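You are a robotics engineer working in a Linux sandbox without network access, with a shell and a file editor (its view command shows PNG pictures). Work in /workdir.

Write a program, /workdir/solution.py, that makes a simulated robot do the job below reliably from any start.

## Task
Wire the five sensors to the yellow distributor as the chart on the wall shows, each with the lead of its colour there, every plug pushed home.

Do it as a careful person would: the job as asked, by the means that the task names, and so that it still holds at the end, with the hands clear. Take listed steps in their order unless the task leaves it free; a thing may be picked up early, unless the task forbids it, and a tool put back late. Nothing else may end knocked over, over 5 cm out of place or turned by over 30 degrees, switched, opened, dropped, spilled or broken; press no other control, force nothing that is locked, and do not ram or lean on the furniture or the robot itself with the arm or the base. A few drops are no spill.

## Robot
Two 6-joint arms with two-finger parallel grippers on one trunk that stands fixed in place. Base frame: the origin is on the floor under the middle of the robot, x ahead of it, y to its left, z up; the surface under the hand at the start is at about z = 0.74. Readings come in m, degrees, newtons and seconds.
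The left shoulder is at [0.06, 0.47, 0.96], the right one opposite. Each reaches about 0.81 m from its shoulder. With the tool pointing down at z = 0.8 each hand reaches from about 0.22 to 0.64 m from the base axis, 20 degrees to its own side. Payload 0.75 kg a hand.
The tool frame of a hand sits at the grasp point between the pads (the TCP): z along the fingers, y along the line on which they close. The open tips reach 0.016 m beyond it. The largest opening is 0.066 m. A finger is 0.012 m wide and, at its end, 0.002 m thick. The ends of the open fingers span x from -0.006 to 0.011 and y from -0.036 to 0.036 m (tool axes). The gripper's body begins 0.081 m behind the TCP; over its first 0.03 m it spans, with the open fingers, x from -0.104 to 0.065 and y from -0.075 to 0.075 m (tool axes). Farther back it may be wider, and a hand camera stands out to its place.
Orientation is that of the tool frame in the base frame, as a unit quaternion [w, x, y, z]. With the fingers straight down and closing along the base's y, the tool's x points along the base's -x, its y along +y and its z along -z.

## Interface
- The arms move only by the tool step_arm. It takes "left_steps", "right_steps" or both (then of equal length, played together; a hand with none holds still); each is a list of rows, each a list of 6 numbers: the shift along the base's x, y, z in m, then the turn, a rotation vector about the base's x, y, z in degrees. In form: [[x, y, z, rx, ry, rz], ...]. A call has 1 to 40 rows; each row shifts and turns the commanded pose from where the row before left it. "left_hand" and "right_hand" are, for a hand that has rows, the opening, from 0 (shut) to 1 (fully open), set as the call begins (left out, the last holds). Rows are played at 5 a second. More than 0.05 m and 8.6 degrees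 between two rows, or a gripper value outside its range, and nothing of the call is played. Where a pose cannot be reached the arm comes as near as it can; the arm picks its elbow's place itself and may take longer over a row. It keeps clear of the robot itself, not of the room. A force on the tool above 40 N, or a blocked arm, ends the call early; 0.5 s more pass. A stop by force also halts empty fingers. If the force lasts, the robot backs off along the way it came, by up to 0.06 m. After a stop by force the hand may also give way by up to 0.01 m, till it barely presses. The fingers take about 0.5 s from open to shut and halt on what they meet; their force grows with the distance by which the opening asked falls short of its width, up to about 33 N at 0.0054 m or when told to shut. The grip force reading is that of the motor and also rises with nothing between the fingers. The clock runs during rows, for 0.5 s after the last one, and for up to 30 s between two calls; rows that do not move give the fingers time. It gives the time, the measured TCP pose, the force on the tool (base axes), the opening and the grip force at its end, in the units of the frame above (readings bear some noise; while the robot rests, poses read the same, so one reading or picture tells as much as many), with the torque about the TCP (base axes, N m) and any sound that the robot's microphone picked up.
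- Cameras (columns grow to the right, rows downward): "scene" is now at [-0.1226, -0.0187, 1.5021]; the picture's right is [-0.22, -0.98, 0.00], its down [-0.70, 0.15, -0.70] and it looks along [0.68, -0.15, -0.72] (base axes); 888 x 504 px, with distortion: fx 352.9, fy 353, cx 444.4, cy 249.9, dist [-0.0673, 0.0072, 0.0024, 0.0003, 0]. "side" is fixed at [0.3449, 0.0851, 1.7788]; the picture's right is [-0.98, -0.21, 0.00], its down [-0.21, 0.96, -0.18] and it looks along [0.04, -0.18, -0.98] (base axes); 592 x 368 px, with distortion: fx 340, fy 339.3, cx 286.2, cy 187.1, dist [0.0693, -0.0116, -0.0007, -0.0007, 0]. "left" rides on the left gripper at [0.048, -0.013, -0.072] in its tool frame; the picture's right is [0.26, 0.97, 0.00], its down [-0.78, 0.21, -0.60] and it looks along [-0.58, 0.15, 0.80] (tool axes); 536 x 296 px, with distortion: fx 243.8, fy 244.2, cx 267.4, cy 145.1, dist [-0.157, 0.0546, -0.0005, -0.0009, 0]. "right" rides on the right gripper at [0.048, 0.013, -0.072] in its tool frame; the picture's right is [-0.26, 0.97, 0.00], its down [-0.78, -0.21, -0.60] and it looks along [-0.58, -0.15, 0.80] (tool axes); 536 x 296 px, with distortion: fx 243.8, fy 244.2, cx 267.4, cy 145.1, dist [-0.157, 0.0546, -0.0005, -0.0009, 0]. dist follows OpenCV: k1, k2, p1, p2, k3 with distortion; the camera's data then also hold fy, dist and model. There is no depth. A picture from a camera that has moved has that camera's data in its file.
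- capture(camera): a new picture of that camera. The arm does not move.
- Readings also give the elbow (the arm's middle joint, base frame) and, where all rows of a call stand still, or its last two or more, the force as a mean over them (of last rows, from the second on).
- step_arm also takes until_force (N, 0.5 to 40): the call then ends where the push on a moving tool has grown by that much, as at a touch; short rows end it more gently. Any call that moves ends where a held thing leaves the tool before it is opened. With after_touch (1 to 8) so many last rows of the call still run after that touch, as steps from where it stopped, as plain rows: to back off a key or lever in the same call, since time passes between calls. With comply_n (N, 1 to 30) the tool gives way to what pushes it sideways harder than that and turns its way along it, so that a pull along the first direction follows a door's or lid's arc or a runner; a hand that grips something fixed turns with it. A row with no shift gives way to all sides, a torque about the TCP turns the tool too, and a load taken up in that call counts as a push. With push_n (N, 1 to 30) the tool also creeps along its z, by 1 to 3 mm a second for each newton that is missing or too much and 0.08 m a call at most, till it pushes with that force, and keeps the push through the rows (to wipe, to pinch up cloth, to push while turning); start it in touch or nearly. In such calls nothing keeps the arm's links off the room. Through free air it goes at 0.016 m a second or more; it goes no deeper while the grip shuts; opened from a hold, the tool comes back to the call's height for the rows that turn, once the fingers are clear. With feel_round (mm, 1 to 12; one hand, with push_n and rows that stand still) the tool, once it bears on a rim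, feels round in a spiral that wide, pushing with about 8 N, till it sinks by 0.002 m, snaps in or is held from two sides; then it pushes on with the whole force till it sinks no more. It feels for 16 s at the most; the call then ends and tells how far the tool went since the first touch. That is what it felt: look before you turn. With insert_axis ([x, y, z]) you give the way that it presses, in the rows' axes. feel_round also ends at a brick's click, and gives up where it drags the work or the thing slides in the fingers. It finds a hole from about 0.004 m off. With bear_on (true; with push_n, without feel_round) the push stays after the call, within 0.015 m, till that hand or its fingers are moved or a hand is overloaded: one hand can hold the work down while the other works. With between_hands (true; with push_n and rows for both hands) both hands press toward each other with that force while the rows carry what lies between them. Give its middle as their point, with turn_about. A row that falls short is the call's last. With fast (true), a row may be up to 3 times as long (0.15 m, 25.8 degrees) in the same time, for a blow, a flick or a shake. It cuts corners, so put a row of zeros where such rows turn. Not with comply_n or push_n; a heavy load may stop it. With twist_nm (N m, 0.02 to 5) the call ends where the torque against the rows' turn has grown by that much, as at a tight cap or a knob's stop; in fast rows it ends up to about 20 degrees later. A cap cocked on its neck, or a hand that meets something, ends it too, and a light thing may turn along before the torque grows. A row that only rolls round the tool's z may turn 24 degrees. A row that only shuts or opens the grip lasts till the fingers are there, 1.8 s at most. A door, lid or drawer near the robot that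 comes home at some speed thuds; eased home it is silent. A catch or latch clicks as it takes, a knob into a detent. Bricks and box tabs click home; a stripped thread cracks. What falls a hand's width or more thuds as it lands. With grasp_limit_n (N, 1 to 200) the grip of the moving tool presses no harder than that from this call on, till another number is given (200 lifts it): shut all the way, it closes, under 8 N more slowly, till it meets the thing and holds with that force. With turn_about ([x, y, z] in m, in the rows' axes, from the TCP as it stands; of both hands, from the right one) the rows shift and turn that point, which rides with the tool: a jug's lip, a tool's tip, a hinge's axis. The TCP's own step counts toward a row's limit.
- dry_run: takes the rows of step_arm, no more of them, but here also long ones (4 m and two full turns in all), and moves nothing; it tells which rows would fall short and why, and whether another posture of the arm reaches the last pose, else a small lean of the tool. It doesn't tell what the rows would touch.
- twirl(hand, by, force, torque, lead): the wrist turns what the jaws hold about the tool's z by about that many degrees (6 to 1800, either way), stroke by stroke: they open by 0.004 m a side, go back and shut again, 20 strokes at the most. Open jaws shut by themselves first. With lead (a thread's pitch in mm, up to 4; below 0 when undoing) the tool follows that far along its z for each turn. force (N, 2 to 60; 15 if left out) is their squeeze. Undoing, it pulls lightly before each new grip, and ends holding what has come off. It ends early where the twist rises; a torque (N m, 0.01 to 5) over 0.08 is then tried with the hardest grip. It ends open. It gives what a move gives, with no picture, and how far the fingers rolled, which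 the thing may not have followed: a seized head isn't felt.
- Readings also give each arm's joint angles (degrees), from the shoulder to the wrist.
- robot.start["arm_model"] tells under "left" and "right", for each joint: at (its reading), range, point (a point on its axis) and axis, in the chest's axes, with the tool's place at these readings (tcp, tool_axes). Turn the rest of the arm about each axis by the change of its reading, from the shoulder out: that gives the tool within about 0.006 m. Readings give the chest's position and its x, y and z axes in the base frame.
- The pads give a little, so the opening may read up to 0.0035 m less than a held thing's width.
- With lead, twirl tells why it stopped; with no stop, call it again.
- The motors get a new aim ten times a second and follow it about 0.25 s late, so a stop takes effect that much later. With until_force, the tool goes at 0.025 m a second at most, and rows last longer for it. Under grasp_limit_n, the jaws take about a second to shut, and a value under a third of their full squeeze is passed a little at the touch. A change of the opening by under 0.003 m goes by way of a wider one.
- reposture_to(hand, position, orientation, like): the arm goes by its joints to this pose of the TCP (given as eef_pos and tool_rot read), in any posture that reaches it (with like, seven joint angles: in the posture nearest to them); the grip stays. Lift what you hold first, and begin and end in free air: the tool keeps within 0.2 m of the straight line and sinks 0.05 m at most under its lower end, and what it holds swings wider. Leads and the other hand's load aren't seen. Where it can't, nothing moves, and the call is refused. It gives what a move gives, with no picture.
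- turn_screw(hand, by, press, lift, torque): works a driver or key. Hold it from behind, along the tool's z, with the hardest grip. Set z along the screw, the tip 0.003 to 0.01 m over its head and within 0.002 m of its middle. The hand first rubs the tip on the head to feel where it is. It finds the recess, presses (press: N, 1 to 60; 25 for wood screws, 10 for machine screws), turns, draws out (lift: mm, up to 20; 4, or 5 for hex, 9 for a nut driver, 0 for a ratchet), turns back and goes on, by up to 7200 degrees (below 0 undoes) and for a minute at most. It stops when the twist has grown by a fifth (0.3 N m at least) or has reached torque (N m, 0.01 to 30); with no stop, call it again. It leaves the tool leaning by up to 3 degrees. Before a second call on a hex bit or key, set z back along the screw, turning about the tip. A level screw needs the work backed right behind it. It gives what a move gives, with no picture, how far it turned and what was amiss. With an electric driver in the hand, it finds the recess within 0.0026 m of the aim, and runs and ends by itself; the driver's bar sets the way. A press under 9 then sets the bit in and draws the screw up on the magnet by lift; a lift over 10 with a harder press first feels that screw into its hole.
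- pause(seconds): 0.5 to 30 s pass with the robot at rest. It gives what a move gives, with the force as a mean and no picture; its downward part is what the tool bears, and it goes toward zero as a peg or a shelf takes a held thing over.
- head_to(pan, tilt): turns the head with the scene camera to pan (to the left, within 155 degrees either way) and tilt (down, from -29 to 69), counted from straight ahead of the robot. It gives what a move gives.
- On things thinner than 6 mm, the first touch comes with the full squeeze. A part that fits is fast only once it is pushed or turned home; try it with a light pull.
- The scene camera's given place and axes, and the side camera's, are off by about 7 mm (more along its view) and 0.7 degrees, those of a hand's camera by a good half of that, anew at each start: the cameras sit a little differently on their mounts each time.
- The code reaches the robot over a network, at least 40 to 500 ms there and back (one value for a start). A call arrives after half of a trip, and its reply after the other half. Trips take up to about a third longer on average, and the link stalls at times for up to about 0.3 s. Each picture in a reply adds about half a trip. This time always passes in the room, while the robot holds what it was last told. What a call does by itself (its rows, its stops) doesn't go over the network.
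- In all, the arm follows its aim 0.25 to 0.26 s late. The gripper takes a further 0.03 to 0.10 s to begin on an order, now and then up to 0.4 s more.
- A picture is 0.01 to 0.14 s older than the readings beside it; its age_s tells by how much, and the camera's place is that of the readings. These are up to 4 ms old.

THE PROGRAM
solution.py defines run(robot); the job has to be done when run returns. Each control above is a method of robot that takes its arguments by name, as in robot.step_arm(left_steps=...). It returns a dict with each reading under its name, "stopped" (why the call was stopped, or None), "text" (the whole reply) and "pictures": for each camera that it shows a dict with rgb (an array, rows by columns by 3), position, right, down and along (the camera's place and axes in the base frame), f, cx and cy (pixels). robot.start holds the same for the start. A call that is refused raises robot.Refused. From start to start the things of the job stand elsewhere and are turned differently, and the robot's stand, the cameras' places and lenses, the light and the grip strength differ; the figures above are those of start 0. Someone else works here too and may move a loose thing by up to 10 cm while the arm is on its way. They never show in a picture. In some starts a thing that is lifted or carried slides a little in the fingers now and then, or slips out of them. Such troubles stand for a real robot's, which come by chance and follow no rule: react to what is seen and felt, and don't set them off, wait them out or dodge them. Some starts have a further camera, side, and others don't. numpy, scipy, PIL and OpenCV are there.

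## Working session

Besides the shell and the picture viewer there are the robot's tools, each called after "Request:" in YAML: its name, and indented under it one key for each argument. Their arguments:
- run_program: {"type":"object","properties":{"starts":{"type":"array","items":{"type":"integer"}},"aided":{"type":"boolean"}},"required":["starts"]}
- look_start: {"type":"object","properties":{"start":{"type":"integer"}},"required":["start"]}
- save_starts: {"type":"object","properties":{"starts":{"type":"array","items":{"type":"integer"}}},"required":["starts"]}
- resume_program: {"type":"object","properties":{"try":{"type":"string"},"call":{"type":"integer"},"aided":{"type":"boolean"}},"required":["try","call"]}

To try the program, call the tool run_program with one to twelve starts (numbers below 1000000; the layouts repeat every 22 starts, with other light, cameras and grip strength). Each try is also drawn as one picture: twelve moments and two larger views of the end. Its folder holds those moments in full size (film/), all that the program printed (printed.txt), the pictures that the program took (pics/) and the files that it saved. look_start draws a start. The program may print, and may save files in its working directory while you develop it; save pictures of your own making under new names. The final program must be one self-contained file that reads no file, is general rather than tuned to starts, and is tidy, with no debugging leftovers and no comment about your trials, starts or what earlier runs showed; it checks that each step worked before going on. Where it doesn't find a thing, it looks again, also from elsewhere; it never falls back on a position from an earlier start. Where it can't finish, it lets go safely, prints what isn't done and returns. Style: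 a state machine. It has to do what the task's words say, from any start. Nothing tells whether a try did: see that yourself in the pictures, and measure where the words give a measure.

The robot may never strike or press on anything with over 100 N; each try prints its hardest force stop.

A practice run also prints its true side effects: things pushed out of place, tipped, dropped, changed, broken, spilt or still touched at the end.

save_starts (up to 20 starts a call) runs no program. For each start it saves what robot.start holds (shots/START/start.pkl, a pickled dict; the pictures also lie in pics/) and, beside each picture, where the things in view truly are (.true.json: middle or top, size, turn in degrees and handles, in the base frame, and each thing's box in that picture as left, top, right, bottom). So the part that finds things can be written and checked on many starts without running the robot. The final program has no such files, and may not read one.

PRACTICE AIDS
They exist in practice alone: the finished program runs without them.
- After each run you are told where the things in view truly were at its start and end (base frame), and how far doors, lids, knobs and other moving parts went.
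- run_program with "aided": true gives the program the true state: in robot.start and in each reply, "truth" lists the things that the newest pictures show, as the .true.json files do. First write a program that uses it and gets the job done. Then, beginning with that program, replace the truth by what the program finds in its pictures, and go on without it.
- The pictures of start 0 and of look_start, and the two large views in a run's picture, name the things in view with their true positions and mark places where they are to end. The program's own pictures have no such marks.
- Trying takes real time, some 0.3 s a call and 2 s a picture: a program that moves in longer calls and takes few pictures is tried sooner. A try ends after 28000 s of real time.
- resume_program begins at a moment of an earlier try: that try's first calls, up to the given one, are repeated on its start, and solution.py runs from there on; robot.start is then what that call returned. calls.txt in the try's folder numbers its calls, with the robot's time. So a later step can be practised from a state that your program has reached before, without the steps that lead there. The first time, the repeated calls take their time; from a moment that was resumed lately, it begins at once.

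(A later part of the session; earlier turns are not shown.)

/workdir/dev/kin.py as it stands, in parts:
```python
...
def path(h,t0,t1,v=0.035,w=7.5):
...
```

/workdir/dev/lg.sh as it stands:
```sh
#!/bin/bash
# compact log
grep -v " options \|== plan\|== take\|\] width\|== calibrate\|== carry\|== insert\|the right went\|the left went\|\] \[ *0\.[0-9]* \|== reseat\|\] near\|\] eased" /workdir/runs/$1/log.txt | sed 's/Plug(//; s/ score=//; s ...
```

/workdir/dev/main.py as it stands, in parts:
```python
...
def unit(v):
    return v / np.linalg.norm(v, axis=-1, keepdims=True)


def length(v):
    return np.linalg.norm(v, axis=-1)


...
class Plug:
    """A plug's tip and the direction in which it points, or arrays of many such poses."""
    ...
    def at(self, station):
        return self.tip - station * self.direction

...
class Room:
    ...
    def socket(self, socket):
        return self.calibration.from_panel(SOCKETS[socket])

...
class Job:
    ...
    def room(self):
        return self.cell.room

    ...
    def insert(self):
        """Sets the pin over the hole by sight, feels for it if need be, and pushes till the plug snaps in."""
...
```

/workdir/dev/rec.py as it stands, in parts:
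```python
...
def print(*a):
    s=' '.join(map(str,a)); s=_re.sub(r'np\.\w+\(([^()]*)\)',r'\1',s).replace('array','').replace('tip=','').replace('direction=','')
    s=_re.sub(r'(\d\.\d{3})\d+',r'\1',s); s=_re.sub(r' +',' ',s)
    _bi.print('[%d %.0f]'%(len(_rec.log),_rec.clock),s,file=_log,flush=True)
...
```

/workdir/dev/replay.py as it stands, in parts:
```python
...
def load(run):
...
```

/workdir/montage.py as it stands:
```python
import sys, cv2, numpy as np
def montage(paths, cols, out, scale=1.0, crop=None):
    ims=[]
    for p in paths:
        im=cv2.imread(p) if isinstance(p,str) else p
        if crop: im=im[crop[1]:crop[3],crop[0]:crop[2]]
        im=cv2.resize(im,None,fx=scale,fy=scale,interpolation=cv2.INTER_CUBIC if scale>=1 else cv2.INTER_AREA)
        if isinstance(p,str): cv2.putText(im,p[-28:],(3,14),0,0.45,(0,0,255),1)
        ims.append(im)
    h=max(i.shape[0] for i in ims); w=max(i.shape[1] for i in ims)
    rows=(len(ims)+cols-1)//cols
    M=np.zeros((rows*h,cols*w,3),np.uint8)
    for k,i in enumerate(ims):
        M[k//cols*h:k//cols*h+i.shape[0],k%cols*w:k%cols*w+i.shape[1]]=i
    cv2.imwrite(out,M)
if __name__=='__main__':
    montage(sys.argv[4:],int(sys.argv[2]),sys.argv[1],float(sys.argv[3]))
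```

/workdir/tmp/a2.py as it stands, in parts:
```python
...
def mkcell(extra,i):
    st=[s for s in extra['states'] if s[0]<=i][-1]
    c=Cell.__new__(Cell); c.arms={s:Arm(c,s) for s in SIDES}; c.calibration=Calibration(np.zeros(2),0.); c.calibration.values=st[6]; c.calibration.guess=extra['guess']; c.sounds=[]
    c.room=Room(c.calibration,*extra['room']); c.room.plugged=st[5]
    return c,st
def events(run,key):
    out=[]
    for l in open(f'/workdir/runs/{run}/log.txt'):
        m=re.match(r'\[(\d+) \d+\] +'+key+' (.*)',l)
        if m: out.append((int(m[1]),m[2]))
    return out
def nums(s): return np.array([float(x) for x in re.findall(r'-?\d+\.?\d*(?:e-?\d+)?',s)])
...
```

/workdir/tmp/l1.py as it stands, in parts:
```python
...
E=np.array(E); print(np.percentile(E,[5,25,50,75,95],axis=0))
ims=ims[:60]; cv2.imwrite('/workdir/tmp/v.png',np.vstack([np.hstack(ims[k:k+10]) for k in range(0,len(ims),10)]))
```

```bash
cd /workdir; sed -i 's/\\|\\] \\\[ \*0\\.\[0-9\]\* //' dev/lg.sh; cat dev/lg.sh | head -3 | tail -1 | cut -c1-200; grep -h "reseated" runs/011_*/log.txt; for s in 12 18 1; do grep -h "depth\|heard\|> " runs/011_start$s/log.txt | sed 's/\(depth [^]]*\]\).*/\1/; s/^\[[0-9]* //; s/depth//' | grep -v "went" | uniq | tr '\n' ' ' | cut -c1-1800; echo; echo; done;  dev/lg.sh 011_start18 | grep -B7 Setback
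```

```text
grep -v " options \|== plan\|== take\|\] width\|== calibrate\|== carry\|== insert\|the right went\|the left went\|== reseat\|\] near\|\] eased" /workdir/runs/$1/log.txt | sed 's/Plug(//; s/ score=//; 
[141 355] reseated [24.613 -0.291 19.645] [0.833 0.013 0.552] 1.006 0.022 22.1
[225 565] reseated [23.437 -0.865 24.141] [ 0.846 -0.004 0.532] 1.291 0.024 22.2
[258 666] reseated [23.005 -0.565 24.046] [ 0.806 -0.01 0.592] 1.324 0.023 22.7
[190 432] reseated [28.128 -0.331 16.583] [ 0.928 -0.015 0.373] 1.409 0.026 27.8
[261 587] reseated [26.26 -0.793 17.89 ] [ 0.928 -0.017 0.373] 1.464 0.025 27.9
[99 213] reseated [23.101 1.269 22.381] [0.782 0.025 0.622] 1.420 0.022 21.1
[229 495] reseated [25.711 -0.077 21.028] [0.885 0.01 0.466] 1.182 0.025 21.3
[145 354] reseated [22.611 -0.681 25.993] [ 0.808 -0.015 0.589] 1.385 0.024 26.6
[228 583] reseated [25.043 -0.545 22.04 ] [0.853 0.006 0.522] 1.395 0.024 26.9
148]   [-0.686 -0.581 4.022] 150]   [ 0.07 -0.062 -4.007] 157]   [ 0.246 0.145 -10.402] 200]  > heard: pop 214]  > heard: thud 222]   [ 0.254 -0.526 4.46 ] 224]   [ 0.201 -0.009 -3.87 ] 231]   [ 0.661 -0.099 -10.269] 272]   [ 0.159 -0.001 4.45 ] 273]   [ 0.14 -0.498 -1.26 ] 279]   [ 0.306 -0.137 -8.357] 297]   [ -1.976 -0.006 -10.267] 358]   [-0.012 2.225 1.365] 360]   [-0.525 -0.004 -2.282] 368]   [ 1.408 -1.53 -8.681] 386]   [ 2.285 -2.278 -10.393] 467]   [0.135 0.723 4.096] 469]   [ 0.212 0.432 -3.916] 473]   [ 1.011 0.321 -9.725] 524]   [-0.367 0.761 4.513] 525]   [-0.085 -0.235 -1.098] 532]   [ 0.204 0.5 -7.88 ] 550]   [-1.713 1.086 -9.247] 608]   [0.359 0.238 4.173] 610]   [ 0.109 -0.334 -2.914] 618]   [ 0.039 -0.145 -9.284] 636]   [ -0.053 -0.227 -11.258] 


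164]   [1.333 0.025 2.822] 166]   [ 0.872 0.539 -1.828] 175]   [ 0.832 -0.107 -10.292] 233]   [-0.846 0.502 3.967] 235]   [ 0.499 0.822 -0.798] 244]   [-0.853 -0.608 -5.849] 250]   [ 0.125 0.017 -11.552] 307]   [-1.43 0.348 2.759] 308]   [-1.763 -0.152 -1.078] 318]   [ 0.922 -0.288 -10.429] 513]   [-0.161 0.167 4.272] 515]   [ 0.61 -0.585 -2.392] 523]   [ 0.899 0.197 -9.289] 541]   [ 0.563 0.036 -10.787] 593]   [ 0.09 -0.802 3.979] 595]   [-0.069 -0.289 -3.416] 604]   [ 0.072 0.227 -9.957] 660]  > heard: pop 


156]   [ 0.273 -0.141 3.994] 157]   [-0.094 0.055 -4.145] 165]   [ -0.08 0.641 -10.075] 216]   [ 0.301 -0.725 3.66 ] 218]   [ 0.633 -0.476 -3.178] 228]   [ 1.501 -0.422 -10.369] 284]   [-0.72 -0.169 3.359] 285]   [-0.457 -0.274 -2.935] 293]   [ 0.158 -0.553 -8.936] 310]   [ 1.139 0.871 -10.609] 380]   [ 1.879 -0.724 5.414] 382]   [ 1.223 -0.495 -0.55 ] 390]   [-0.183 0.934 -7.858] 394]   [ 0.037 0.29 -9.812] 478]  > right hand out of reach, : row 12 (row 12: the arm is stretched; short by 0.013 m and 1.0 degrees) 509]   [-0.554 -0.596 4.181] 511]   [ 0.736 -0.876 -5.079] 517]   [ 1.836 -0.306 -11.576] 582]   [0.092 0.743 4.156] 584]   [-0.033 -0.034 -2.856] 591]   [-0.174 -0.059 -8.01 ] 609]   [-0.284 -0.291 -9.962] 


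[141 318] == release black 10 
[144 322]  truth [[0.307, 0.012, 0.747], -131.0, 85, [0.369, -0.118, 0.785], -125.0, 1]
[144 322] == find black 5 
[146 327] seen [0.265 0.019] [[0.313, 0.01 ], 0.61, [0.323, -0.001], 0.38]
[146 327] take right [5.157 0. ] False [0.292, 0.022, 0.743], [-0.812, 0.574, -0.106],0.847 reseat
[156 348] grip error [-0.816 -2.363 6.18 ] 0.524 -10.771
[162 358] grip error [-0.553 -1.629 6.55 ] 0.253 -10.313
[162 358] Setback: the fingers don't get round the black plug.
--
[165 366] [0.373 0.009 -0. -0.002] [7, 7] 16
[165 366] == choose black 5 wall 437 cpu 20
[167 367] == find black 5 
[169 372] seen [0.313 0.008] [[0.313, 0.011], 0.84, [0.321, 0.001], 0.42, [0.332, -0.004], 0.24]
[169 372] take right [5.157 0. ] False [0.292, 0.023, 0.745], [-0.818, 0.574, -0.02 ],0.813 reseat
[177 389] grip error [-0.353 0.308 5.925] 1.340 -10.266
[184 400] grip error [-0.753 -2.255 5.896] 0.421 -10.181
[184 400] Setback: the fingers don't get round the black plug.
--
[187 408] [0.373 0.009 -0. -0.002] [7, 7] 16
[187 408] == choose black 5 wall 490 cpu 23
[189 409] == find black 5 
[191 416] seen [0.313 0.008] [[0.313, 0.011], 0.7, [0.325, 0.002], 0.43, [0.334, -0.005], 0.24]
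[191 416] take right [5.157 0. ] False [0.292, 0.024, 0.745], [-0.82 , 0.571, -0.044],0.825 reseat
[198 434] grip error [-0.654 -0.527 6.334] 1.346 -11.110
[206 446] grip error [1.146 -1.112 6.334] 0.321 -11.293
[206 446] Setback: the fingers don't get round the black plug.
```

```bash
cd /workdir; export OMP_NUM_THREADS=1; cat > dev/show.py <<'E'
"show.py RUN i j k ... : montage of the captures at or after these call numbers"
from replay import *
shots,log,extra=load(sys.argv[1]); ims=[]
for a in sys.argv[2:]:
    s=next(s for s in shots if s['i']>=int(a)); im=cv2.imread(s['file']); im=(255*(im/255)**.8).astype(np.uint8)
    if im.shape[1]!=536: im=cv2.resize(im,(536,296),interpolation=cv2.INTER_AREA)
    cv2.putText(im,'%d %s'%(s['i'],s['cam']),(2,14),0,.5,(0,0,255)); ims.append(im)
ims+=[ims[0]*0]*(-len(ims)%3)
cv2.imwrite('/workdir/tmp/v.png',np.vstack([np.hstack(ims[k:k+3]) for k in range(0,len(ims),3)]))
E
grep -l "get round" runs/011*/log.txt; python dev/show.py 011_start7 192 195 199 209 211 218
```

```text
runs/011_start18/log.txt
```

View /workdir/tmp/v.png

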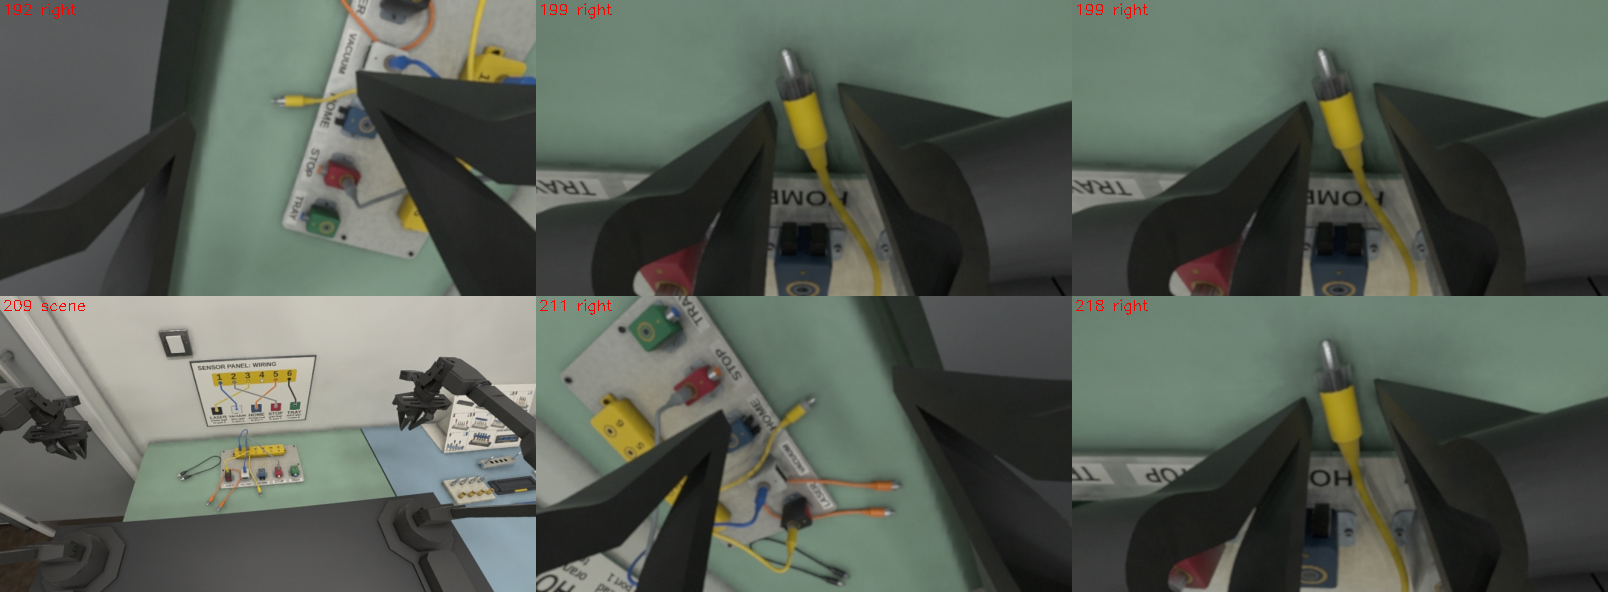

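```bash
cd /workdir; dev/lg.sh 011_start12 | grep -v depth | sed -n '10,62p'; dev/lg.sh 011_start18 | tail -8
```

```text
[67 138] hover [20.685 -0.714 28.23 ] [0.759 -0.007 0.651] 1.656 -5.0
[70 142] low look [-0.142 -0.264 -0.233] [0 2 3 9 10] [-0.501 -0.604 0.165] 1.786
[75 157] == release grey 9 
[78 162]  truth [[0.184, -0.149, 0.723], -104.0, 54, [0.419, -0.204, 0.787], -95.0, 0]
[78 162] == find grey 1 
[80 167] seen [0.244 -0.194] [[0.172, -0.159], 0.39, [0.193, -0.348], 0.35, [0.211, -0.148], 0.34, [0.206, -0.1 ], 0.32]
[80 167] == find grey 1 
[82 169] seen [0.26 -0.22] [[0.205, -0.154], 0.4, [0.217, -0.152], 0.37, [0.185, -0.187], 0.32, [0.206, -0.194], 0.3]
[82 169] == find grey 1 
[84 171] seen [0.26 -0.057] [[0.205, -0.147], 0.41, [0.219, -0.149], 0.35, [0.187, 0.004], 0.34, [0.185, -0.078], 0.32]
[84 171] == find grey 1 
[86 175] seen [0.26 -0.382] [[0.171, -0.323], 0.32, [0.194, -0.318], 0.29, [0.172, -0.336], 0.29, [0.181, -0.344], 0.27]
[86 175] == find grey 1 
[88 179] seen [0.55 -0.22] []
[88 179] == find grey 1 
[90 181] seen [0.55 -0.057] []
[90 181] == find grey 1 
[92 185] seen [0.55 -0.382] []
[92 185] == find grey 1 
[92 185] == unplug grey 1 
[98 200]  > heard: pop
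[98 200] carry -5.0 1.0 [-0.006 -2.526 0.668 1.279 0.222 -2.466]
[98 200] landing [0.223, -0.248, 0.746], [-0.978, -0.208, 0. ],2.248
[101 214]  > heard: thud
[102 214] hover [20.108 -0.777 29.537] [0.737 0.007 0.676] 1.719 -5.0
[104 217] low look [0.024 -0.204 -0.23 ] [0 1 2 3 9 10] [-0.062 -0.177 0.291] 1.776
[109 231] == release grey 9 
[112 235]  truth [[0.247, -0.213, 0.746], -59.0, 90, [0.419, -0.204, 0.787], -94.0, 1]
[112 235] == find grey 1 
[114 239] seen [0.247 -0.243] [[0.245, -0.216], 0.48, [0.255, -0.21 ], 0.38, [0.17 , -0.138], 0.33, [0.307, -0.174], 0.33]
[114 239] take right [42. 14.324] False [0.226, -0.229, 0.745], [-0.82 , -0.573, -0.018],0.896 carry
[121 252] grip error [-0.541 -0.293 -2.771] 12.859 1.241
[122 255] carry 0.0 0.876 [-0.625 -3.609 -8.455 -71.813 -45.139 94.651]
[124 261] hover [20.34 -1.552 29.45 ] [0.739 -0.027 0.673] 1.677 0.0
[128 267] low look [0.796 -0.58 -0.419] [1 2 3 4] [0.026 -0.425 -0.189] 1.567
[133 297] == release grey 1 
[136 302]  truth [[0.534, -0.092, 0.785], -135.0, 3, [0.419, -0.204, 0.787], -94.0, 0]
[136 302] == choose grey 1 wall 324 cpu 14
[139 307] == find blue 7 
[141 312] seen [0.425 0.205] [[0.421, 0.205], 0.83, [0.423, 0.159], 0.77, [0.524, 0.161], 0.19, [0.49 , 0.212], 0.19]
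[141 312] take left [42. 14.324] False [0.397, 0.203, 0.746], [-0.998, -0.059, -0.014],0.948 carry
[149 326] grip error [0.498 -0.405 -1.511] 13.992 -1.295
[150 328] carry -29.999 0.635 [-40.176 -13.725 11.627 77.744 -62.294 -39.753]
[150 328] landing [0.231, -0.01 , 0.746], [-0.94 , 0.342, 0. ],2.041
[154 343] hover [22.286 0.312 31.129] [0.757 0.002 0.653] 1.540 -29.999
[159 350] low look [0.507 0.443 -0.29 ] [0 1 6 7 8 9] [0.863 0.27 -0.956] 1.542
[166 386] == release blue 7 
[169 390]  truth [[0.42, -0.077, 0.79], -119.0, 3, [0.275, -0.057, 0.748], -23.0, 83]
[169 390] == find blue 0 
[171 395] seen [0.254 -0.019] [[0.275, -0.06 ], 0.85, [0.361, -0.09 ], 0.44, [0.407, -0.115], 0.2, [0.385, -0.104], 0.19]
[171 395] take right [5.157 0. ] False [0.252, -0.052, 0.743], [-0.924, 0.367, -0.105],0.927 reseat
[181 416] grip error [-0.135 -1.078 -0.53 ] 0.988 -11.209
[182 418] reseat at [0.238, -0.007, 0.746], [-0.707, 0.707, 0. ],0.236
[286 642] seen [0.498 -0.225] []
[286 642] == find grey 1 
[286 642] == unplug grey 1 
[293 660]  > heard: pop
[293 660] carry 5.0 1.0 [-1.777 -11.753 20.198 -15.503 -22.485 -3.295]
[293 660] landing [0.265, 0.082, 0.746], [-0.616, 0.788, 0. ],2.092
[294 665] WATCHDOG
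[294 665] wall 921 cpu 36
```

```bash
cd /workdir; export OMP_NUM_THREADS=1; dev/lg.sh 011_start12 | grep -v depth | sed -n '63,120p'; cat > tmp/h5.py <<'E'
import sys; sys.path.insert(0,'/workdir/tmp')
from a2 import *
shots,log,extra=load('011_start12')
for s in shots:
    if s['i']>110: print(s['i'],[(x['centre'],x.get('tilt')) for x in s['truth'] if x['name']=='grey plug' and x['centre'][0]<.45],end='; ')
print()
import glob
for run in sorted(glob.glob('/workdir/runs/01[01]_*')):
    run=run.split('/')[-1]; shots,log,extra=load(run)
    for i,t in events(run,'landing'):
        h=nums(t); p=Plug(h[:3],unit(h[3:6])); c,st=mkcell(extra,i); sock=c.room.socket(st[3])
        nx=[q for q in extra['states'] if q[0]>i and q[1] in('release','recover','reseat')]
        if not nx or nx[0][1]!='release': continue
        s=next((s for s in shots if s['i']>nx[0][0] and s['truth'] and len([x for x in s['truth'] if x['name']==st[2]+' plug'])==2),None)
        if s is None: continue
        x=max([x for x in s['truth'] if x['name']==st[2]+' plug'],key=lambda x:length(np.array(x['centre'])-sock)); q=np.array(x['centre'])+[.005,0,0]
        a=(p.at(.0245)-sock)[:2]; b=(q-sock)[:2]
        print(run,i,st[2],st[3],'plan r %.0f a %.0f'%(length(a)*1e3,np.degrees(np.arctan2(a[1],a[0]))),'true r %.0f a %.0f'%(length(b)*1e3,np.degrees(np.arctan2(b[1],b[0]))),p.at(.0245)[:2].round(3).tolist(),q.round(3).tolist(),x.get('tilt'),'az',events(run,'carry')[[e[0] for e in events(run,'carry')].index(i)][1][:5])
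E
python tmp/h5.py
```

```text
[190 432] reseated [28.128 -0.331 16.583] [0.928 -0.015 0.373] 1.409 0.026 27.8
[192 436] == find blue 0 
[194 438] seen [0.255 -0.025] [[0.253, -0.02 ], 0.7, [0.366, -0.118], 0.54, [0.357, -0.114], 0.22, [0.353, -0.101], 0.19]
[194 438] take right [42. 0.] False [0.235, -0.005, 0.743], [-0.736, 0.669, -0.1 ],0.930 carry
[202 450] grip error [-0.511 -4.052 -3.132] 2.424 0.236
[203 452] carry -5.0 0.582 [3.243 2.944 -22.3 -113.38 -6.007 37.526]
[205 458] hover [21.571 -1.121 30.559] [0.744 0.01 0.668] 1.645 -5.0
[208 463] low look [0.917 -0.587 -0.344] [0 1 2] [-0.513 -0.159 -0.436] 1.645
[212 473] == release blue 0 
[215 477]  truth [[0.42, -0.076, 0.79], -119.0, 3, [0.535, -0.059, 0.785], -49.0, 2]
[215 477] == choose blue 0 wall 541 cpu 22
[218 483] == find yellow 6 
[220 486] seen [0.315 -0.373] [[0.321, -0.373], 0.69, [0.323, -0.329], 0.61, [0.467, -0.337], 0.16, [0.462, -0.385], 0.16]
[220 486] take right [42. 0.] False [0.296, -0.372, 0.744], [-0.997, 0.051, -0.055],0.947 carry
[226 495] grip error [-1.319 -0.773 -3.07 ] 0.664 -1.248
[227 497] carry 5.0 0.996 [52.265 -0.908 -20.126 -69.962 -30.009 90.104]
[227 497] landing [0.231, -0.083, 0.746], [-0.94 , -0.342, 0. ],2.017
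[231 512] hover [20.64 -0.811 28.352] [0.75 0. 0.662] 1.762 5.0
[236 520] low look [1.976 -0.384 0.193] [1 2 6] [-0.298 -0.492 0.57 ] 1.716
[241 550] == release yellow 6 
[244 554]  truth [[0.264, -0.034, 0.746], -157.0, 88, [0.419, -0.012, 0.795], -89.0, 1]
[244 554] == find yellow 2 
[246 559] seen [0.254 -0.075] [[0.263, -0.037], 0.77, [0.365, 0.003], 0.29, [0.358, -0.005], 0.21, [0.273, -0.031], 0.17]
[246 559] take right [5.157 0. ] False [0.242, -0.044, 0.743], [-0.924, -0.373, -0.088],0.939 reseat
[253 571] grip error [-1.042 -0.614 0.309] 0.556 -7.834
[254 574] reseat at [0.238, 0.053, 0.746], [-0.707, 0.707, 0. ],0.190
[261 587] reseated [26.26 -0.793 17.89 ] [0.928 -0.017 0.373] 1.464 0.025 27.9
[261 587] carry 55.0 0.386 [-26.759 -10.758 25.201 83.067 -16.995 -219.002]
[264 598] hover [27.434 -1.718 17.462] [0.939 -0.014 0.343] 1.742 55.0
[266 600] low look [1.151 -0.436 -0.699] [2 3] [0.076 0.459 0.057] 1.781
[273 636] == release yellow 2 
[276 640]  truth [[0.535, -0.124, 0.785], -124.0, 0, [0.419, -0.012, 0.795], -89.0, 1]
[276 640] == choose yellow 2 wall 846 cpu 29
[279 646] == find black 10 
[281 650] seen [0.383 0.318] [[0.371, 0.272], 0.81, [0.379, 0.318], 0.8, [0.52 , 0.362], 0.44, [0.505, 0.361], 0.29]
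[281 650] take left [25.21 0. ] False [0.347, 0.276, 0.744], [-0.984, 0.174, -0.021],0.947 hand_on
[285 658] WATCHDOG
[285 658] wall 901 cpu 31
114 [([0.247, -0.213, 0.746], 90), ([0.419, -0.204, 0.787], 1)]; 116 [([0.247, -0.213, 0.746], 90), ([0.419, -0.204, 0.787], 1)]; 121 [([0.247, -0.213, 0.746], 90), ([0.419, -0.204, 0.787], 1)]; 124 [([0.419, -0.204, 0.787], 0)]; 128 [([0.419, -0.204, 0.787], 0)]; 139 [([0.419, -0.204, 0.787], 0)]; 141 [([0.419, -0.204, 0.787], 0)]; 143 [([0.419, -0.204, 0.787], 0)]; 149 [([0.419, -0.204, 0.787], 0)]; 154 [([0.419, -0.204, 0.787], 0)]; 159 [([0.419, -0.204, 0.787], 0)]; 171 [([0.419, -0.204, 0.787], 0)]; 174 [([0.419, -0.204, 0.787], 0)]; 181 [([0.419, -0.204, 0.787], 0)]; 190 [([0.419, -0.204, 0.787], 0)]; 194 [([0.419, -0.204, 0.787], 0)]; 196 [([0.419, -0.204, 0.787], 0)]; 202 [([0.419, -0.204, 0.787], 0)]; 205 [([0.419, -0.204, 0.787], 0)]; 208 [([0.419, -0.204, 0.787], 0)]; 218 [([0.419, -0.204, 0.787], 0)]; 220 [([0.419, -0.204, 0.787], 0)]; 222 [([0.419, -0.204, 0.787], 0)]; 226 [([0.419, -0.204, 0.787], 0)]; 231 [([0.419, -0.204, 0.787], 0)]; 236 [([0.419, -0.204, 0.787], 0)]; 246 [([0.419, -0.204, 0.787], 0)]; 248 [([0.419, -0.204, 0.787], 0)]; 253 [([0.419, -0.204, 0.787], 0)]; 261 [([0.419, -0.204, 0.787], 0)]; 264 [([0.419, -0.204, 0.787], 0)]; 266 [([0.419, -0.204, 0.787], 0)]; 279 [([0.417, -0.207, 0.792], 9)]; 281 [([0.417, -0.207, 0.792], 9)]; 283 [([0.417, -0.207, 0.792], 9)]; 
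010_start0 68 grey 9 plan r 175 a -128 true r 153 a -121 [0.268, -0.3] [0.298, -0.293, 0.748] 98 az 0.0 1
010_start0 340 blue 7 plan r 175 a 128 true r 168 a 135 [0.271, 0.104] [0.261, 0.086, 0.75] 72 az -20.0
010_start1 123 yellow 6 plan r 120 a 40 true r 178 a 40 [0.416, 0.117] [0.46, 0.155, 0.746] 90 az 25.0 
010_start1 230 blue 7 plan r 175 a 56 true r 184 a 43 [0.422, 0.122] [0.459, 0.102, 0.748] 82 az -5.0 
010_start1 346 orange 4 plan r 175 a -96 true r 194 a -99 [0.423, -0.31] [0.411, -0.327, 0.746] 90 az 0.0 1
010_start1 446 black 10 plan r 175 a -48 true r 189 a -40 [0.442, -0.346] [0.469, -0.337, 0.746] 90 az -14.9
010_start12 65 grey 9 plan r 175 a 176 true r 138 a 160 [0.243, -0.194] [0.288, -0.159, 0.746] 90 az -5.0 
010_start12 162 yellow 6 plan r 175 a -152 true r 113 a -159 [0.263, -0.096] [0.312, -0.054, 0.746] 90 az 5.0 1
010_start12 285 blue 7 plan r 175 a 160 true r 169 a 171 [0.253, -0.018] [0.251, -0.051, 0.75] 76 az -20.0
010_start12 420 black 10 plan r 120 a -144 true r 101 a -172 [0.321, -0.341] [0.318, -0.284, 0.751] 68 az -14.9
010_start12 541 black 10 plan r 175 a -64 true r 118 a -71 [0.494, -0.427] [0.456, -0.381, 0.746] 90 az 70.0 
010_start18 124 yellow 6 plan r 150 a -136 true r 209 a -123 [0.265, 0.033] [0.258, -0.037, 0.746] 90 az 40.0 
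010_start18 181 black 10 plan r 175 a 128 true r 146 a 115 [0.265, 0.02] [0.312, 0.014, 0.747] 85 az -40.0
010_start18 346 blue 0 plan r 175 a 88 true r 178 a 77 [0.495, 0.265] [0.53, 0.262, 0.747] 86 az 0.0 1
010_start3 60 grey 9 plan r 175 a 176 true r 107 a 160 [0.249, -0.192] [0.323, -0.168, 0.746] 90 az -10.0
010_start3 414 black 10 plan r 175 a -64 true r 184 a -55 [0.5, -0.426] [0.529, -0.419, 0.746] 90 az -14.9
010_start3 467 blue 7 plan r 175 a 144 true r 149 a 152 [0.283, 0.027] [0.292, -0.007, 0.747] 85 az -25.0
010_start7 62 grey 9 plan r 174 a -56 true r 181 a -49 [0.469, -0.248] [0.492, -0.239, 0.748] 82 az 0.0 1
010_start7 121 blue 7 plan r 175 a 112 true r 147 a 102 [0.306, 0.187] [0.341, 0.169, 0.746] 89 az 0.0 1
010_start7 276 yellow 6 plan r 175 a -128 true r 133 a -121 [0.264, -0.049] [0.303, -0.025, 0.746] 88 az 25.0 
010_start7 501 black 10 plan r 175 a -32 true r 190 a -25 [0.52, -0.26] [0.544, -0.247, 0.746] 90 az 5.0 1
011_start1 60 grey 9 plan r 175 a -104 true r 184 a -96 [0.282, -0.321] [0.305, -0.335, 0.747] 87 az -14.9
011_start1 109 blue 7 plan r 175 a 56 true r 181 a 45 [0.421, 0.122] [0.451, 0.105, 0.748] 82 az -25.0
011_start1 190 black 10 plan r 175 a -56 true r 175 a -43 [0.422, -0.361] [0.451, -0.336, 0.748] 79 az 0.0 0
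011_start12 63 grey 9 plan r 175 a 176 true r 237 a 166 [0.243, -0.195] [0.189, -0.149, 0.723] 54 az -5.0 
011_start12 98 grey 9 plan r 175 a -168 true r 167 a -178 [0.247, -0.243] [0.252, -0.213, 0.746] 90 az -5.0 
011_start12 150 blue 7 plan r 175 a 160 true r 140 a 171 [0.254, -0.018] [0.28, -0.057, 0.748] 83 az -29.9
011_start12 227 yellow 6 plan r 175 a -160 true r 151 a -173 [0.254, -0.075] [0.269, -0.034, 0.746] 88 az 5.0 0
011_start18 66 yellow 6 plan r 175 a -120 true r 207 a -103 [0.285, -0.015] [0.325, -0.064, 0.753] 60 az 40.0 
011_start18 127 black 10 plan r 175 a 128 true r 144 a 115 [0.265, 0.019] [0.312, 0.012, 0.747] 85 az -35.0
011_start18 256 grey 9 plan r 150 a 136 true r 187 a 126 [0.265, 0.049] [0.263, 0.096, 0.751] 67 az 0.0 1
011_start7 62 grey 9 plan r 175 a -56 true r 179 a -45 [0.469, -0.25] [0.498, -0.231, 0.748] 80 az 0.0 1
011_start7 114 blue 7 plan r 175 a 112 true r 153 a 102 [0.306, 0.186] [0.34, 0.173, 0.746] 90 az 0.0 1
011_start7 173 yellow 6 plan r 175 a -128 true r 150 a -122 [0.264, -0.05] [0.293, -0.04, 0.746] 89 az 25.0 
```

```bash
cd /workdir && ls && wc -l src/*.py
```

```text
build.py
dev
montage.py
pics
runs
shots
solution.py
src
start0
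tmp
  225 src/1_geometry.py
  225 src/2_survey.py
  188 src/3_plugs.py
  341 src/4_motion.py
  259 src/5_skills.py
  135 src/6_plan.py
  315 src/7_job.py
 1688 total
```

```bash
cd /workdir && cat src/4_motion.py
```

```text
# ---------------------------------------------------------------- moving

def box_distance(points, boxes):
    """Distance from each point to the nearest of the boxes (low, high); negative inside."""
    nearest = np.full(points.shape[:-1], np.inf)
    for low, high in boxes:
        outside = np.maximum(np.array(low) - points, points - np.array(high))
        nearest = np.minimum(nearest, length(np.maximum(outside, 0)) + np.minimum(outside.max(-1), 0))
    return nearest


class Room:
    """What lies round the arms and what they have to keep clear of."""

    STAND = ((-1, -1, 0), (0.186, 1, 0.837))
    PLATE = ((-0.05, -0.162, TABLE_Z - 0.1), (0.146, 0.162, 0.749))

    def __init__(self, calibration, table_low, table_high):
        """The table's corners are counted from the panel."""
        self.calibration = calibration
        self.low, self.high = table_low, table_high
        self.plugged = {}

    def socket(self, socket):
        return self.calibration.from_panel(SOCKETS[socket])

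    def table_corners(self):
        panel = self.calibration.values[:2]
        return np.array([0.16, panel[1] + self.low[1] - 0.05]), panel + self.high + [0, 0.02]

    def fittings(self):
        """Boxes round the distributor, the sensors and the standing plugs, counted from the panel."""
        boxes = [((0.086, -0.104, TABLE_Z), (0.133, 0.104, SOCKETS[0, 2]))]
        boxes += [((-0.026, y - 0.018, TABLE_Z), (0.017, y + 0.018, z)) for _, y, z in SOCKETS[SENSORS]]
        return boxes + [(SOCKETS[k] - [0.006, 0.006, 0.02], SOCKETS[k] + [0.006, 0.006, 0.038]) for k in self.plugged]

    def distance(self, points):
        wall = self.high[0]
        walls = [((wall, -2, 0), (2, 2, 3)), ((wall - 0.02, -2, 1.08), (2, 2, 3)),
                 ((-2, -2, 0), (2, self.low[1] - 0.03, 0.83)), ((wall - 0.2, -2, 0), (2, self.low[1] - 0.05, 1.05))]
        near_panel = box_distance(self.calibration.to_panel(points), walls + self.fittings() + [self.PLATE])
        return np.minimum(np.minimum(near_panel, box_distance(points, [self.STAND])), points[..., 2] - TABLE_Z + 0.004)

    def off_plate(self, points):
        """Level distance from the panel's plate; negative over it."""
        return box_distance(self.calibration.to_panel(points) * [1, 1, 0] + (TABLE_Z - 0.05) * UP, [self.PLATE])

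    def table_space(self, points):
        """Distance from points on the table to its edges, the robot's stand and the panel."""
        local = self.calibration.to_panel(points)
        return np.min([points[..., 0] - self.STAND[1][0], self.high[0] - local[..., 0], self.high[1] - local[..., 1],
                       local[..., 1] - self.low[1], self.off_plate(points)], axis=0)

    def clearance(self, side, joints, opening):
        """Free space round the hand and forearm at each of these postures."""
        joints = np.nan_to_num(joints)
        centres, radii = arm_spheres(side, joints, opening)
        # The robot shuns its own stand by its readings, whatever their errors.
        as_read = arm_spheres(side, joints - self.calibration.joint_errors(side, joints), opening)[0]
        return (np.minimum(self.distance(centres), box_distance(as_read, [self.STAND])) - radii).min(-1)

    def plugs_in(self, view, colour, low, high):
        """The plugs of this colour that the picture shows lying within the rectangle, the likeliest first."""
        for box in self.fittings() + [((-0.05, -0.162, TABLE_Z), self.PLATE[1])] * (colour == "grey"):
            view.hide(self.calibration.from_panel(grid(*np.transpose(box))))
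        table_low, table_high = self.table_corners()
        plugs = lying_plugs(view, colour, np.maximum(low[:2], table_low), np.minimum(high[:2], table_high))
        return [self.resting(view, plug) for plug in plugs]

    def traces(self, view, colour):
        """Where a picture from afar suggests plugs of this colour, or failing that its cable."""
        low, high = self.table_corners()
        low = np.array([0.24, low[1]])
        plugs = self.plugs_in(view, colour, low, high)
        points = level_grid(low + [0.01, 0.08], high - [0.015, 0.05], LYING_Z, 0.002)
        amount = cv2.GaussianBlur(view.sample(points, surface_layers(view)[colour] * view.visible), (0, 0), 15)
        densest = points.reshape(-1, 3)[amount.argmax()]
        return [plug.at(GRIP_STATION) for plug in plugs[:2] if plug.score > 0.3] + [densest]

    def resting(self, view, plug):
        """Lifts the ends of a plug, taken to lie on the table, along the lines of sight where the plate is there."""
        ends = np.array([plug.at(0.012), plug.at(0.034)])
        lifted = ends + (view.position - ends) * (self.PLATE[1][2] - TABLE_Z) / (view.position[2] - LYING_Z)
        front, rear = np.where(self.off_plate(lifted)[:, None] < 0, lifted, ends)
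        return Plug(front + 0.012 * unit(front - rear), unit(front - rear), plug.score)


class Arm:
    """One arm.  Poses and joint angles given to it and by it are true ones, corrected by the calibration."""

    def __init__(self, cell, side):
        self.cell, self.side = cell, side
        self.holding = False
        self.anchor = None

    def read(self, name):
        return self.cell.readings[f"{self.side}_{name}"]

    def read_joints(self):
        sign = -1 if self.side == "left" else 1
        return np.radians(np.delete(self.read("joint angles"), 2) * [sign, 1, 1, sign, 1, sign])

    def errors(self, joints):
        return self.cell.calibration.joint_errors(self.side, joints)

    def joints(self):
        return self.read_joints() + self.errors(self.read_joints())

    def pose(self):
        tcp, axes, _ = forward(self.side, self.joints())
        return tcp + self.read("eef_pos") - forward(self.side, self.read_joints())[0], axes

    def play(self, rows, opening=None, **options):
        """Plays rows; tells whether they were stopped."""
        if opening is not None:
            options[f"{self.side}_hand"] = opening / FULL_OPENING
        parts = np.maximum(length(rows[:, :3]) / 0.048, length(rows[:, 3:]) / 8.4).astype(int) + 1
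        rows = np.repeat(rows / parts[:, None], parts, axis=0)
        for first in range(0, len(rows), 40):
            options[f"{self.side}_steps"] = rows[first:first + 40].tolist()
            stopped = self.cell.call("step_arm", **options)["stopped"]
            if self.holding and self.read("width") < 0.007:
                self.holding = False
                raise Setback(f"the plug slipped out of the {self.side} hand")
            if stopped:
                return True
        return False

    def hold(self, rows, opening=None, **options):
        return self.play(np.zeros((rows, 6)), opening, **options)

    def shift(self, offset, stride=0.02, **options):
        count = int(length(offset) / stride) + 1
        return self.play(np.tile(np.concatenate([offset / count, np.zeros(3)]), (count, 1)), **options)

    def rows(self, way, stride=0.035):
        return rows_along(self.side, way - self.errors(way), stride)

    def follow(self, way, stride=0.035, **options):
        if self.play(self.rows(way, stride), **options):
            raise Setback(f"the {self.side} arm was stopped on its way")

    def touch_down(self, reach):
        """Goes down till the hand, or what it holds, bears on something twice at the same height."""
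        for _ in range(4):
            height = self.pose()[0][2]
            if self.shift(-reach * UP, stride=0.004, until_force=5) and height - self.pose()[0][2] < 0.002:
                return
            reach = 0.012
        raise Setback(f"the {self.side} hand found nothing to rest on")

    def raised(self, joints, height, back=0.0):
        """The posture with the TCP as far toward this height, and back toward the robot, as the arm gets it."""
        tcp, axes, _ = forward(self.side, joints)
        trials = inverse(self.side, tcp + np.linspace(1, 0, 6)[:, None] * [-back, 0, max(height - tcp[2], 0)], axes)
        usable = (joint_room(trials) > -0.15) & (np.abs(trials - joints).max(-1) < 1.5)
        return trials[usable.argmax()] if usable.any() else joints

    def detours(self, start, goal, floor):
        """Postures to go through so that the hand rises to the floor's height before it crosses, plain ones first."""
        for height, back in grid([floor, floor + 0.05, floor - 0.04], [0.0, 0.05]):
            first, last = self.raised(start, height, back), self.raised(goal, height, back)
            yield first, last
            yield first, self.raised(sweep(self.side, first, last, 3)[1], height + 0.03, 0.05), last
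        random = np.random.default_rng(0)
        for scatter in np.linspace(0.1, 0.6, 120):
            first, last = (self.raised(joints, floor - random.uniform(0, 0.1), random.uniform(-0.03, 0.08))
                           for joints in (start, goal))
            middle = first + random.uniform(0.2, 0.8) * (last - first) + scatter * random.standard_normal(6)
            if joint_room(middle) > 0 and forward(self.side, middle)[0][2] > floor - 0.06:
                yield first, middle, last

    def route(self, goal, floor, start=None):
        """A free way to the goal, on which a lead that is plugged in at the anchor stays slack."""
        if not np.isfinite(goal).all():
            raise Setback(f"the pose is out of the {self.side} arm's reach")
        start = self.joints() if start is None else start
        width, room = self.read("width"), self.cell.room
        at_ends = room.clearance(self.side, np.array([start, goal]), width)
        for stops in self.detours(start, goal, floor):
            stops = (start, *stops, goal)
            way = np.concatenate([sweep(self.side, a, b, 30) for a, b in zip(stops, stops[1:])])
            tcp = forward(self.side, way)[0]
            spans = np.zeros(2) if self.anchor is None else length(tcp - self.anchor)
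            needed = np.min([ends - 0.003 + 0.1 * length(tcp - tcp[k]) for k, ends in zip((0, -1), at_ends)], axis=0)
            if (spans.max() < max(spans[0], spans[-1], 0.24) + 0.012
                    and (room.clearance(self.side, way, width) > np.minimum(needed, 0.012)).all()):
                return way
        raise Setback(f"there is no free way for the {self.side} arm")

    def travel(self, goal, floor=0.92, stride=0.035, **options):
        """Goes to a posture by a free way; after a stop it tries once more, slowly."""
        if self.play(self.rows(self.route(goal, floor), stride), **options):
            self.follow(self.route(goal, floor), stride / 2, **options)

    def rest_joints(self):
        return inverse(self.side, np.array([0.3, SHOULDER[self.side][1], 1.03]), tool_axes(0.0, 0.0))

    def rest(self):
        if np.abs(self.joints() - self.rest_joints()).max() > 0.1:
            self.travel(self.rest_joints())

    def settle(self, tcp, axes, tolerance, **options):
        """Comes down on a pose closely.

        Friction leaves each joint behind its aim, but always by the same amount when it arrives from the same side.
        So the arm backs up and comes down again with its aim corrected, until it is there.
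        """
        goal = inverse(self.side, tcp, axes)
        rise = inverse(self.side, tcp + 0.012 * UP, axes) - goal
        if not np.isfinite(rise).all() or np.abs(goal - self.joints()).max() > 1.2:
            raise Setback(f"the pose is out of the {self.side} arm's reach")
        above = goal + np.copysign(np.maximum(np.abs(rise), np.radians([0.9, 0.6, 0.8, 1.5, 1.5, 1.5])), rise)
        for attempt in range(4):
            here, turn = self.pose()
            if attempt and length(here - tcp) < tolerance and np.abs(turn - axes).max() < 0.02:
                break
            now = self.joints()
            stops = np.concatenate([np.linspace(now, above, int(length(tcp - here) / 0.015) + 2),
                                    np.linspace(above, goal, 4)[1:]])
            rows = rows_between(*forward(self.side, stops - self.errors(stops))[:2])
            rows[0, :3] -= here - forward(self.side, now)[0]
            if self.play(np.concatenate([rows, np.zeros((1, 6))]), **options):
                raise Setback(f"the {self.side} hand met something")

    def mount(self, view):
        """Where the readings put the camera of this picture, in the tool's axes."""
        tcp, axes, _ = forward(self.side, self.read_joints())
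        return (view.position - tcp) @ axes, axes.T @ view.axes

    def look(self):
        """A picture from the hand's camera, with the camera's true place."""
        view = View(self.cell.call("capture", camera=self.side)["pictures"][self.side])
        view.mount = self.mount(view)
        view.position, view.axes = self.cell.calibration.camera(self.side, self.read_joints(), view.mount)
        hide_fingers(view, *self.pose(), self.read("width"))
        return view

    def viewpoints(self, target, distances, tilts, aim):
        """Free postures from which the camera sees the target along the aim (tool axes): joints, tilts, distances."""
        options = grid(np.radians(np.arange(-180, 180, 15)), np.radians(tilts), distances)
        axes = tool_axes(options[:, 0], options[:, 1])
        mirror = np.array([1, -1 if self.side == "left" else 1, 1])
        in_tool = mirror * ([0.048, 0.013, -0.072] + options[:, 2:] * unit(np.array(aim)))
        tcp = target - turned(axes, in_tool)
        joints = inverse(self.side, tcp, axes)
        usable = np.flatnonzero((joint_room(joints) > 0.02) & (tcp[:, 2] > TABLE_Z + 0.05))
        usable = usable[self.cell.room.clearance(self.side, joints[usable], FULL_OPENING) > 0.025]
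        return joints[usable], options[usable, 1], options[usable, 2]


class Cell:
    """The robot with what it knows of its surroundings."""

    def __init__(self, robot):
        self.robot = robot
        self.readings = robot.start
        self.arms = {side: Arm(self, side) for side in SIDES}
        self.calibration = Calibration(np.zeros(2), 0.0)
        self.room = None
        self.sounds = []

    def call(self, name, **arguments):
        try:
            reply = getattr(self.robot, name)(**arguments)
        except self.robot.Refused as refusal:
            raise Setback(f"{name} was refused: {refusal}") from refusal
        if "left_eef_pos" in reply:
            self.readings = reply
        self.sounds += [sound for sound in ("snap", "pop") if sound in str(reply.get("heard"))]
        return reply

    def use(self, arm):
        """Gets the other arm out of the way."""
        for other in self.arms.values():
            if other is not arm:
                other.rest()

    def scene(self, pan, tilt):
        """A picture from the head, moved by the error with which the head first saw the panel."""
        self.call("head_to", pan=pan, tilt=tilt)
        view = View(self.call("capture", camera="scene")["pictures"]["scene"])
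        view.position[:2] += (self.calibration.values - self.calibration.guess)[:2]
        return view

    def look_at(self, spot, tilt=-0.4):
        """A picture of the spot from the hand that gets there most easily with about this tilt, or None."""
        options = []
        for arm in self.arms.values():
            joints, tilts, distances = arm.viewpoints(spot, [0.22, 0.27], range(-40, 41, 16), (-0.44, -0.13, 0.89))
            costs = 2 * np.abs(tilts - tilt) + 0.4 * length(joints - arm.joints()) - 2 * distances
            options += zip(costs, [arm] * len(costs), joints)
        if not options:
            return None
        _, arm, joints = min(options, key=lambda option: option[0])
        self.use(arm)
        arm.travel(joints, opening=FULL_OPENING)
        return arm.look()

    def survey(self):
        """Finds the panel and the table; gives the wiring on the chart."""
        for arm in self.arms.values():
            arm.follow(sweep(arm.side, arm.joints(), arm.rest_joints()), opening=FULL_OPENING)
        for pan, tilt in ((-6, 46), (-6, 36), (10, 50), (-22, 50), (0, 58)):
            view = self.scene(pan, tilt)
            distributor = find_distributor(view)
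            if distributor is None:
                continue
            middle, along = distributor
            yaw = np.arctan2(-along[0], along[1])
            panel_at = middle - 0.1 * heading(yaw)
            low, high = find_table(view, panel_at)
            wiring = read_chart(view, high[0], panel_at[1])
            if wiring:
                self.calibration = Calibration(panel_at, yaw)
                self.room = Room(self.calibration, low - panel_at[:2], high - panel_at[:2])
                return wiring
        raise Setback("the distributor or the chart can't be seen")

    def calibrate(self, arm):
        """Looks at the sockets from postures that differ as much as they can, until enough pictures agree."""
        middle = self.calibration.from_panel(np.array([0.055, 0.0, 0.775]))
        joints, tilts, _ = arm.viewpoints(middle, [0.19, 0.24, 0.3], [-35, -15, 5, 20, 35, 50], (-0.36, -0.1, 0.93))
        chosen = [np.argmin(np.abs(tilts) + 0.2 * length(joints - arm.joints()))]
        weighted = joints * [1.5, 1.5, 1.5, 1, 1.5, 0.6]
        while len(chosen) < min(14, len(joints)):
            chosen.append(length(weighted[:, None] - weighted[chosen]).min(1).argmax())
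        for batch in (chosen[:1], chosen[1:8], chosen[8:]):
            while batch and self.calibration.agreeing(arm.side) < 7:
                nearest = min(batch, key=lambda k: length(joints[k] - arm.joints()))
                batch.remove(nearest)
                arm.travel(joints[nearest], floor=0.88)
                arm.hold(1)
                view = arm.look()
                rings = find_rings(view, self.calibration.from_panel(SOCKETS))
                self.calibration.add(Sighting(arm.side, arm.read_joints(), view.mount, rings))
        arm.rest()
        if self.calibration.agreeing(arm.side) < 5:
            raise Setback(f"the {arm.side} camera doesn't find the sockets")
```

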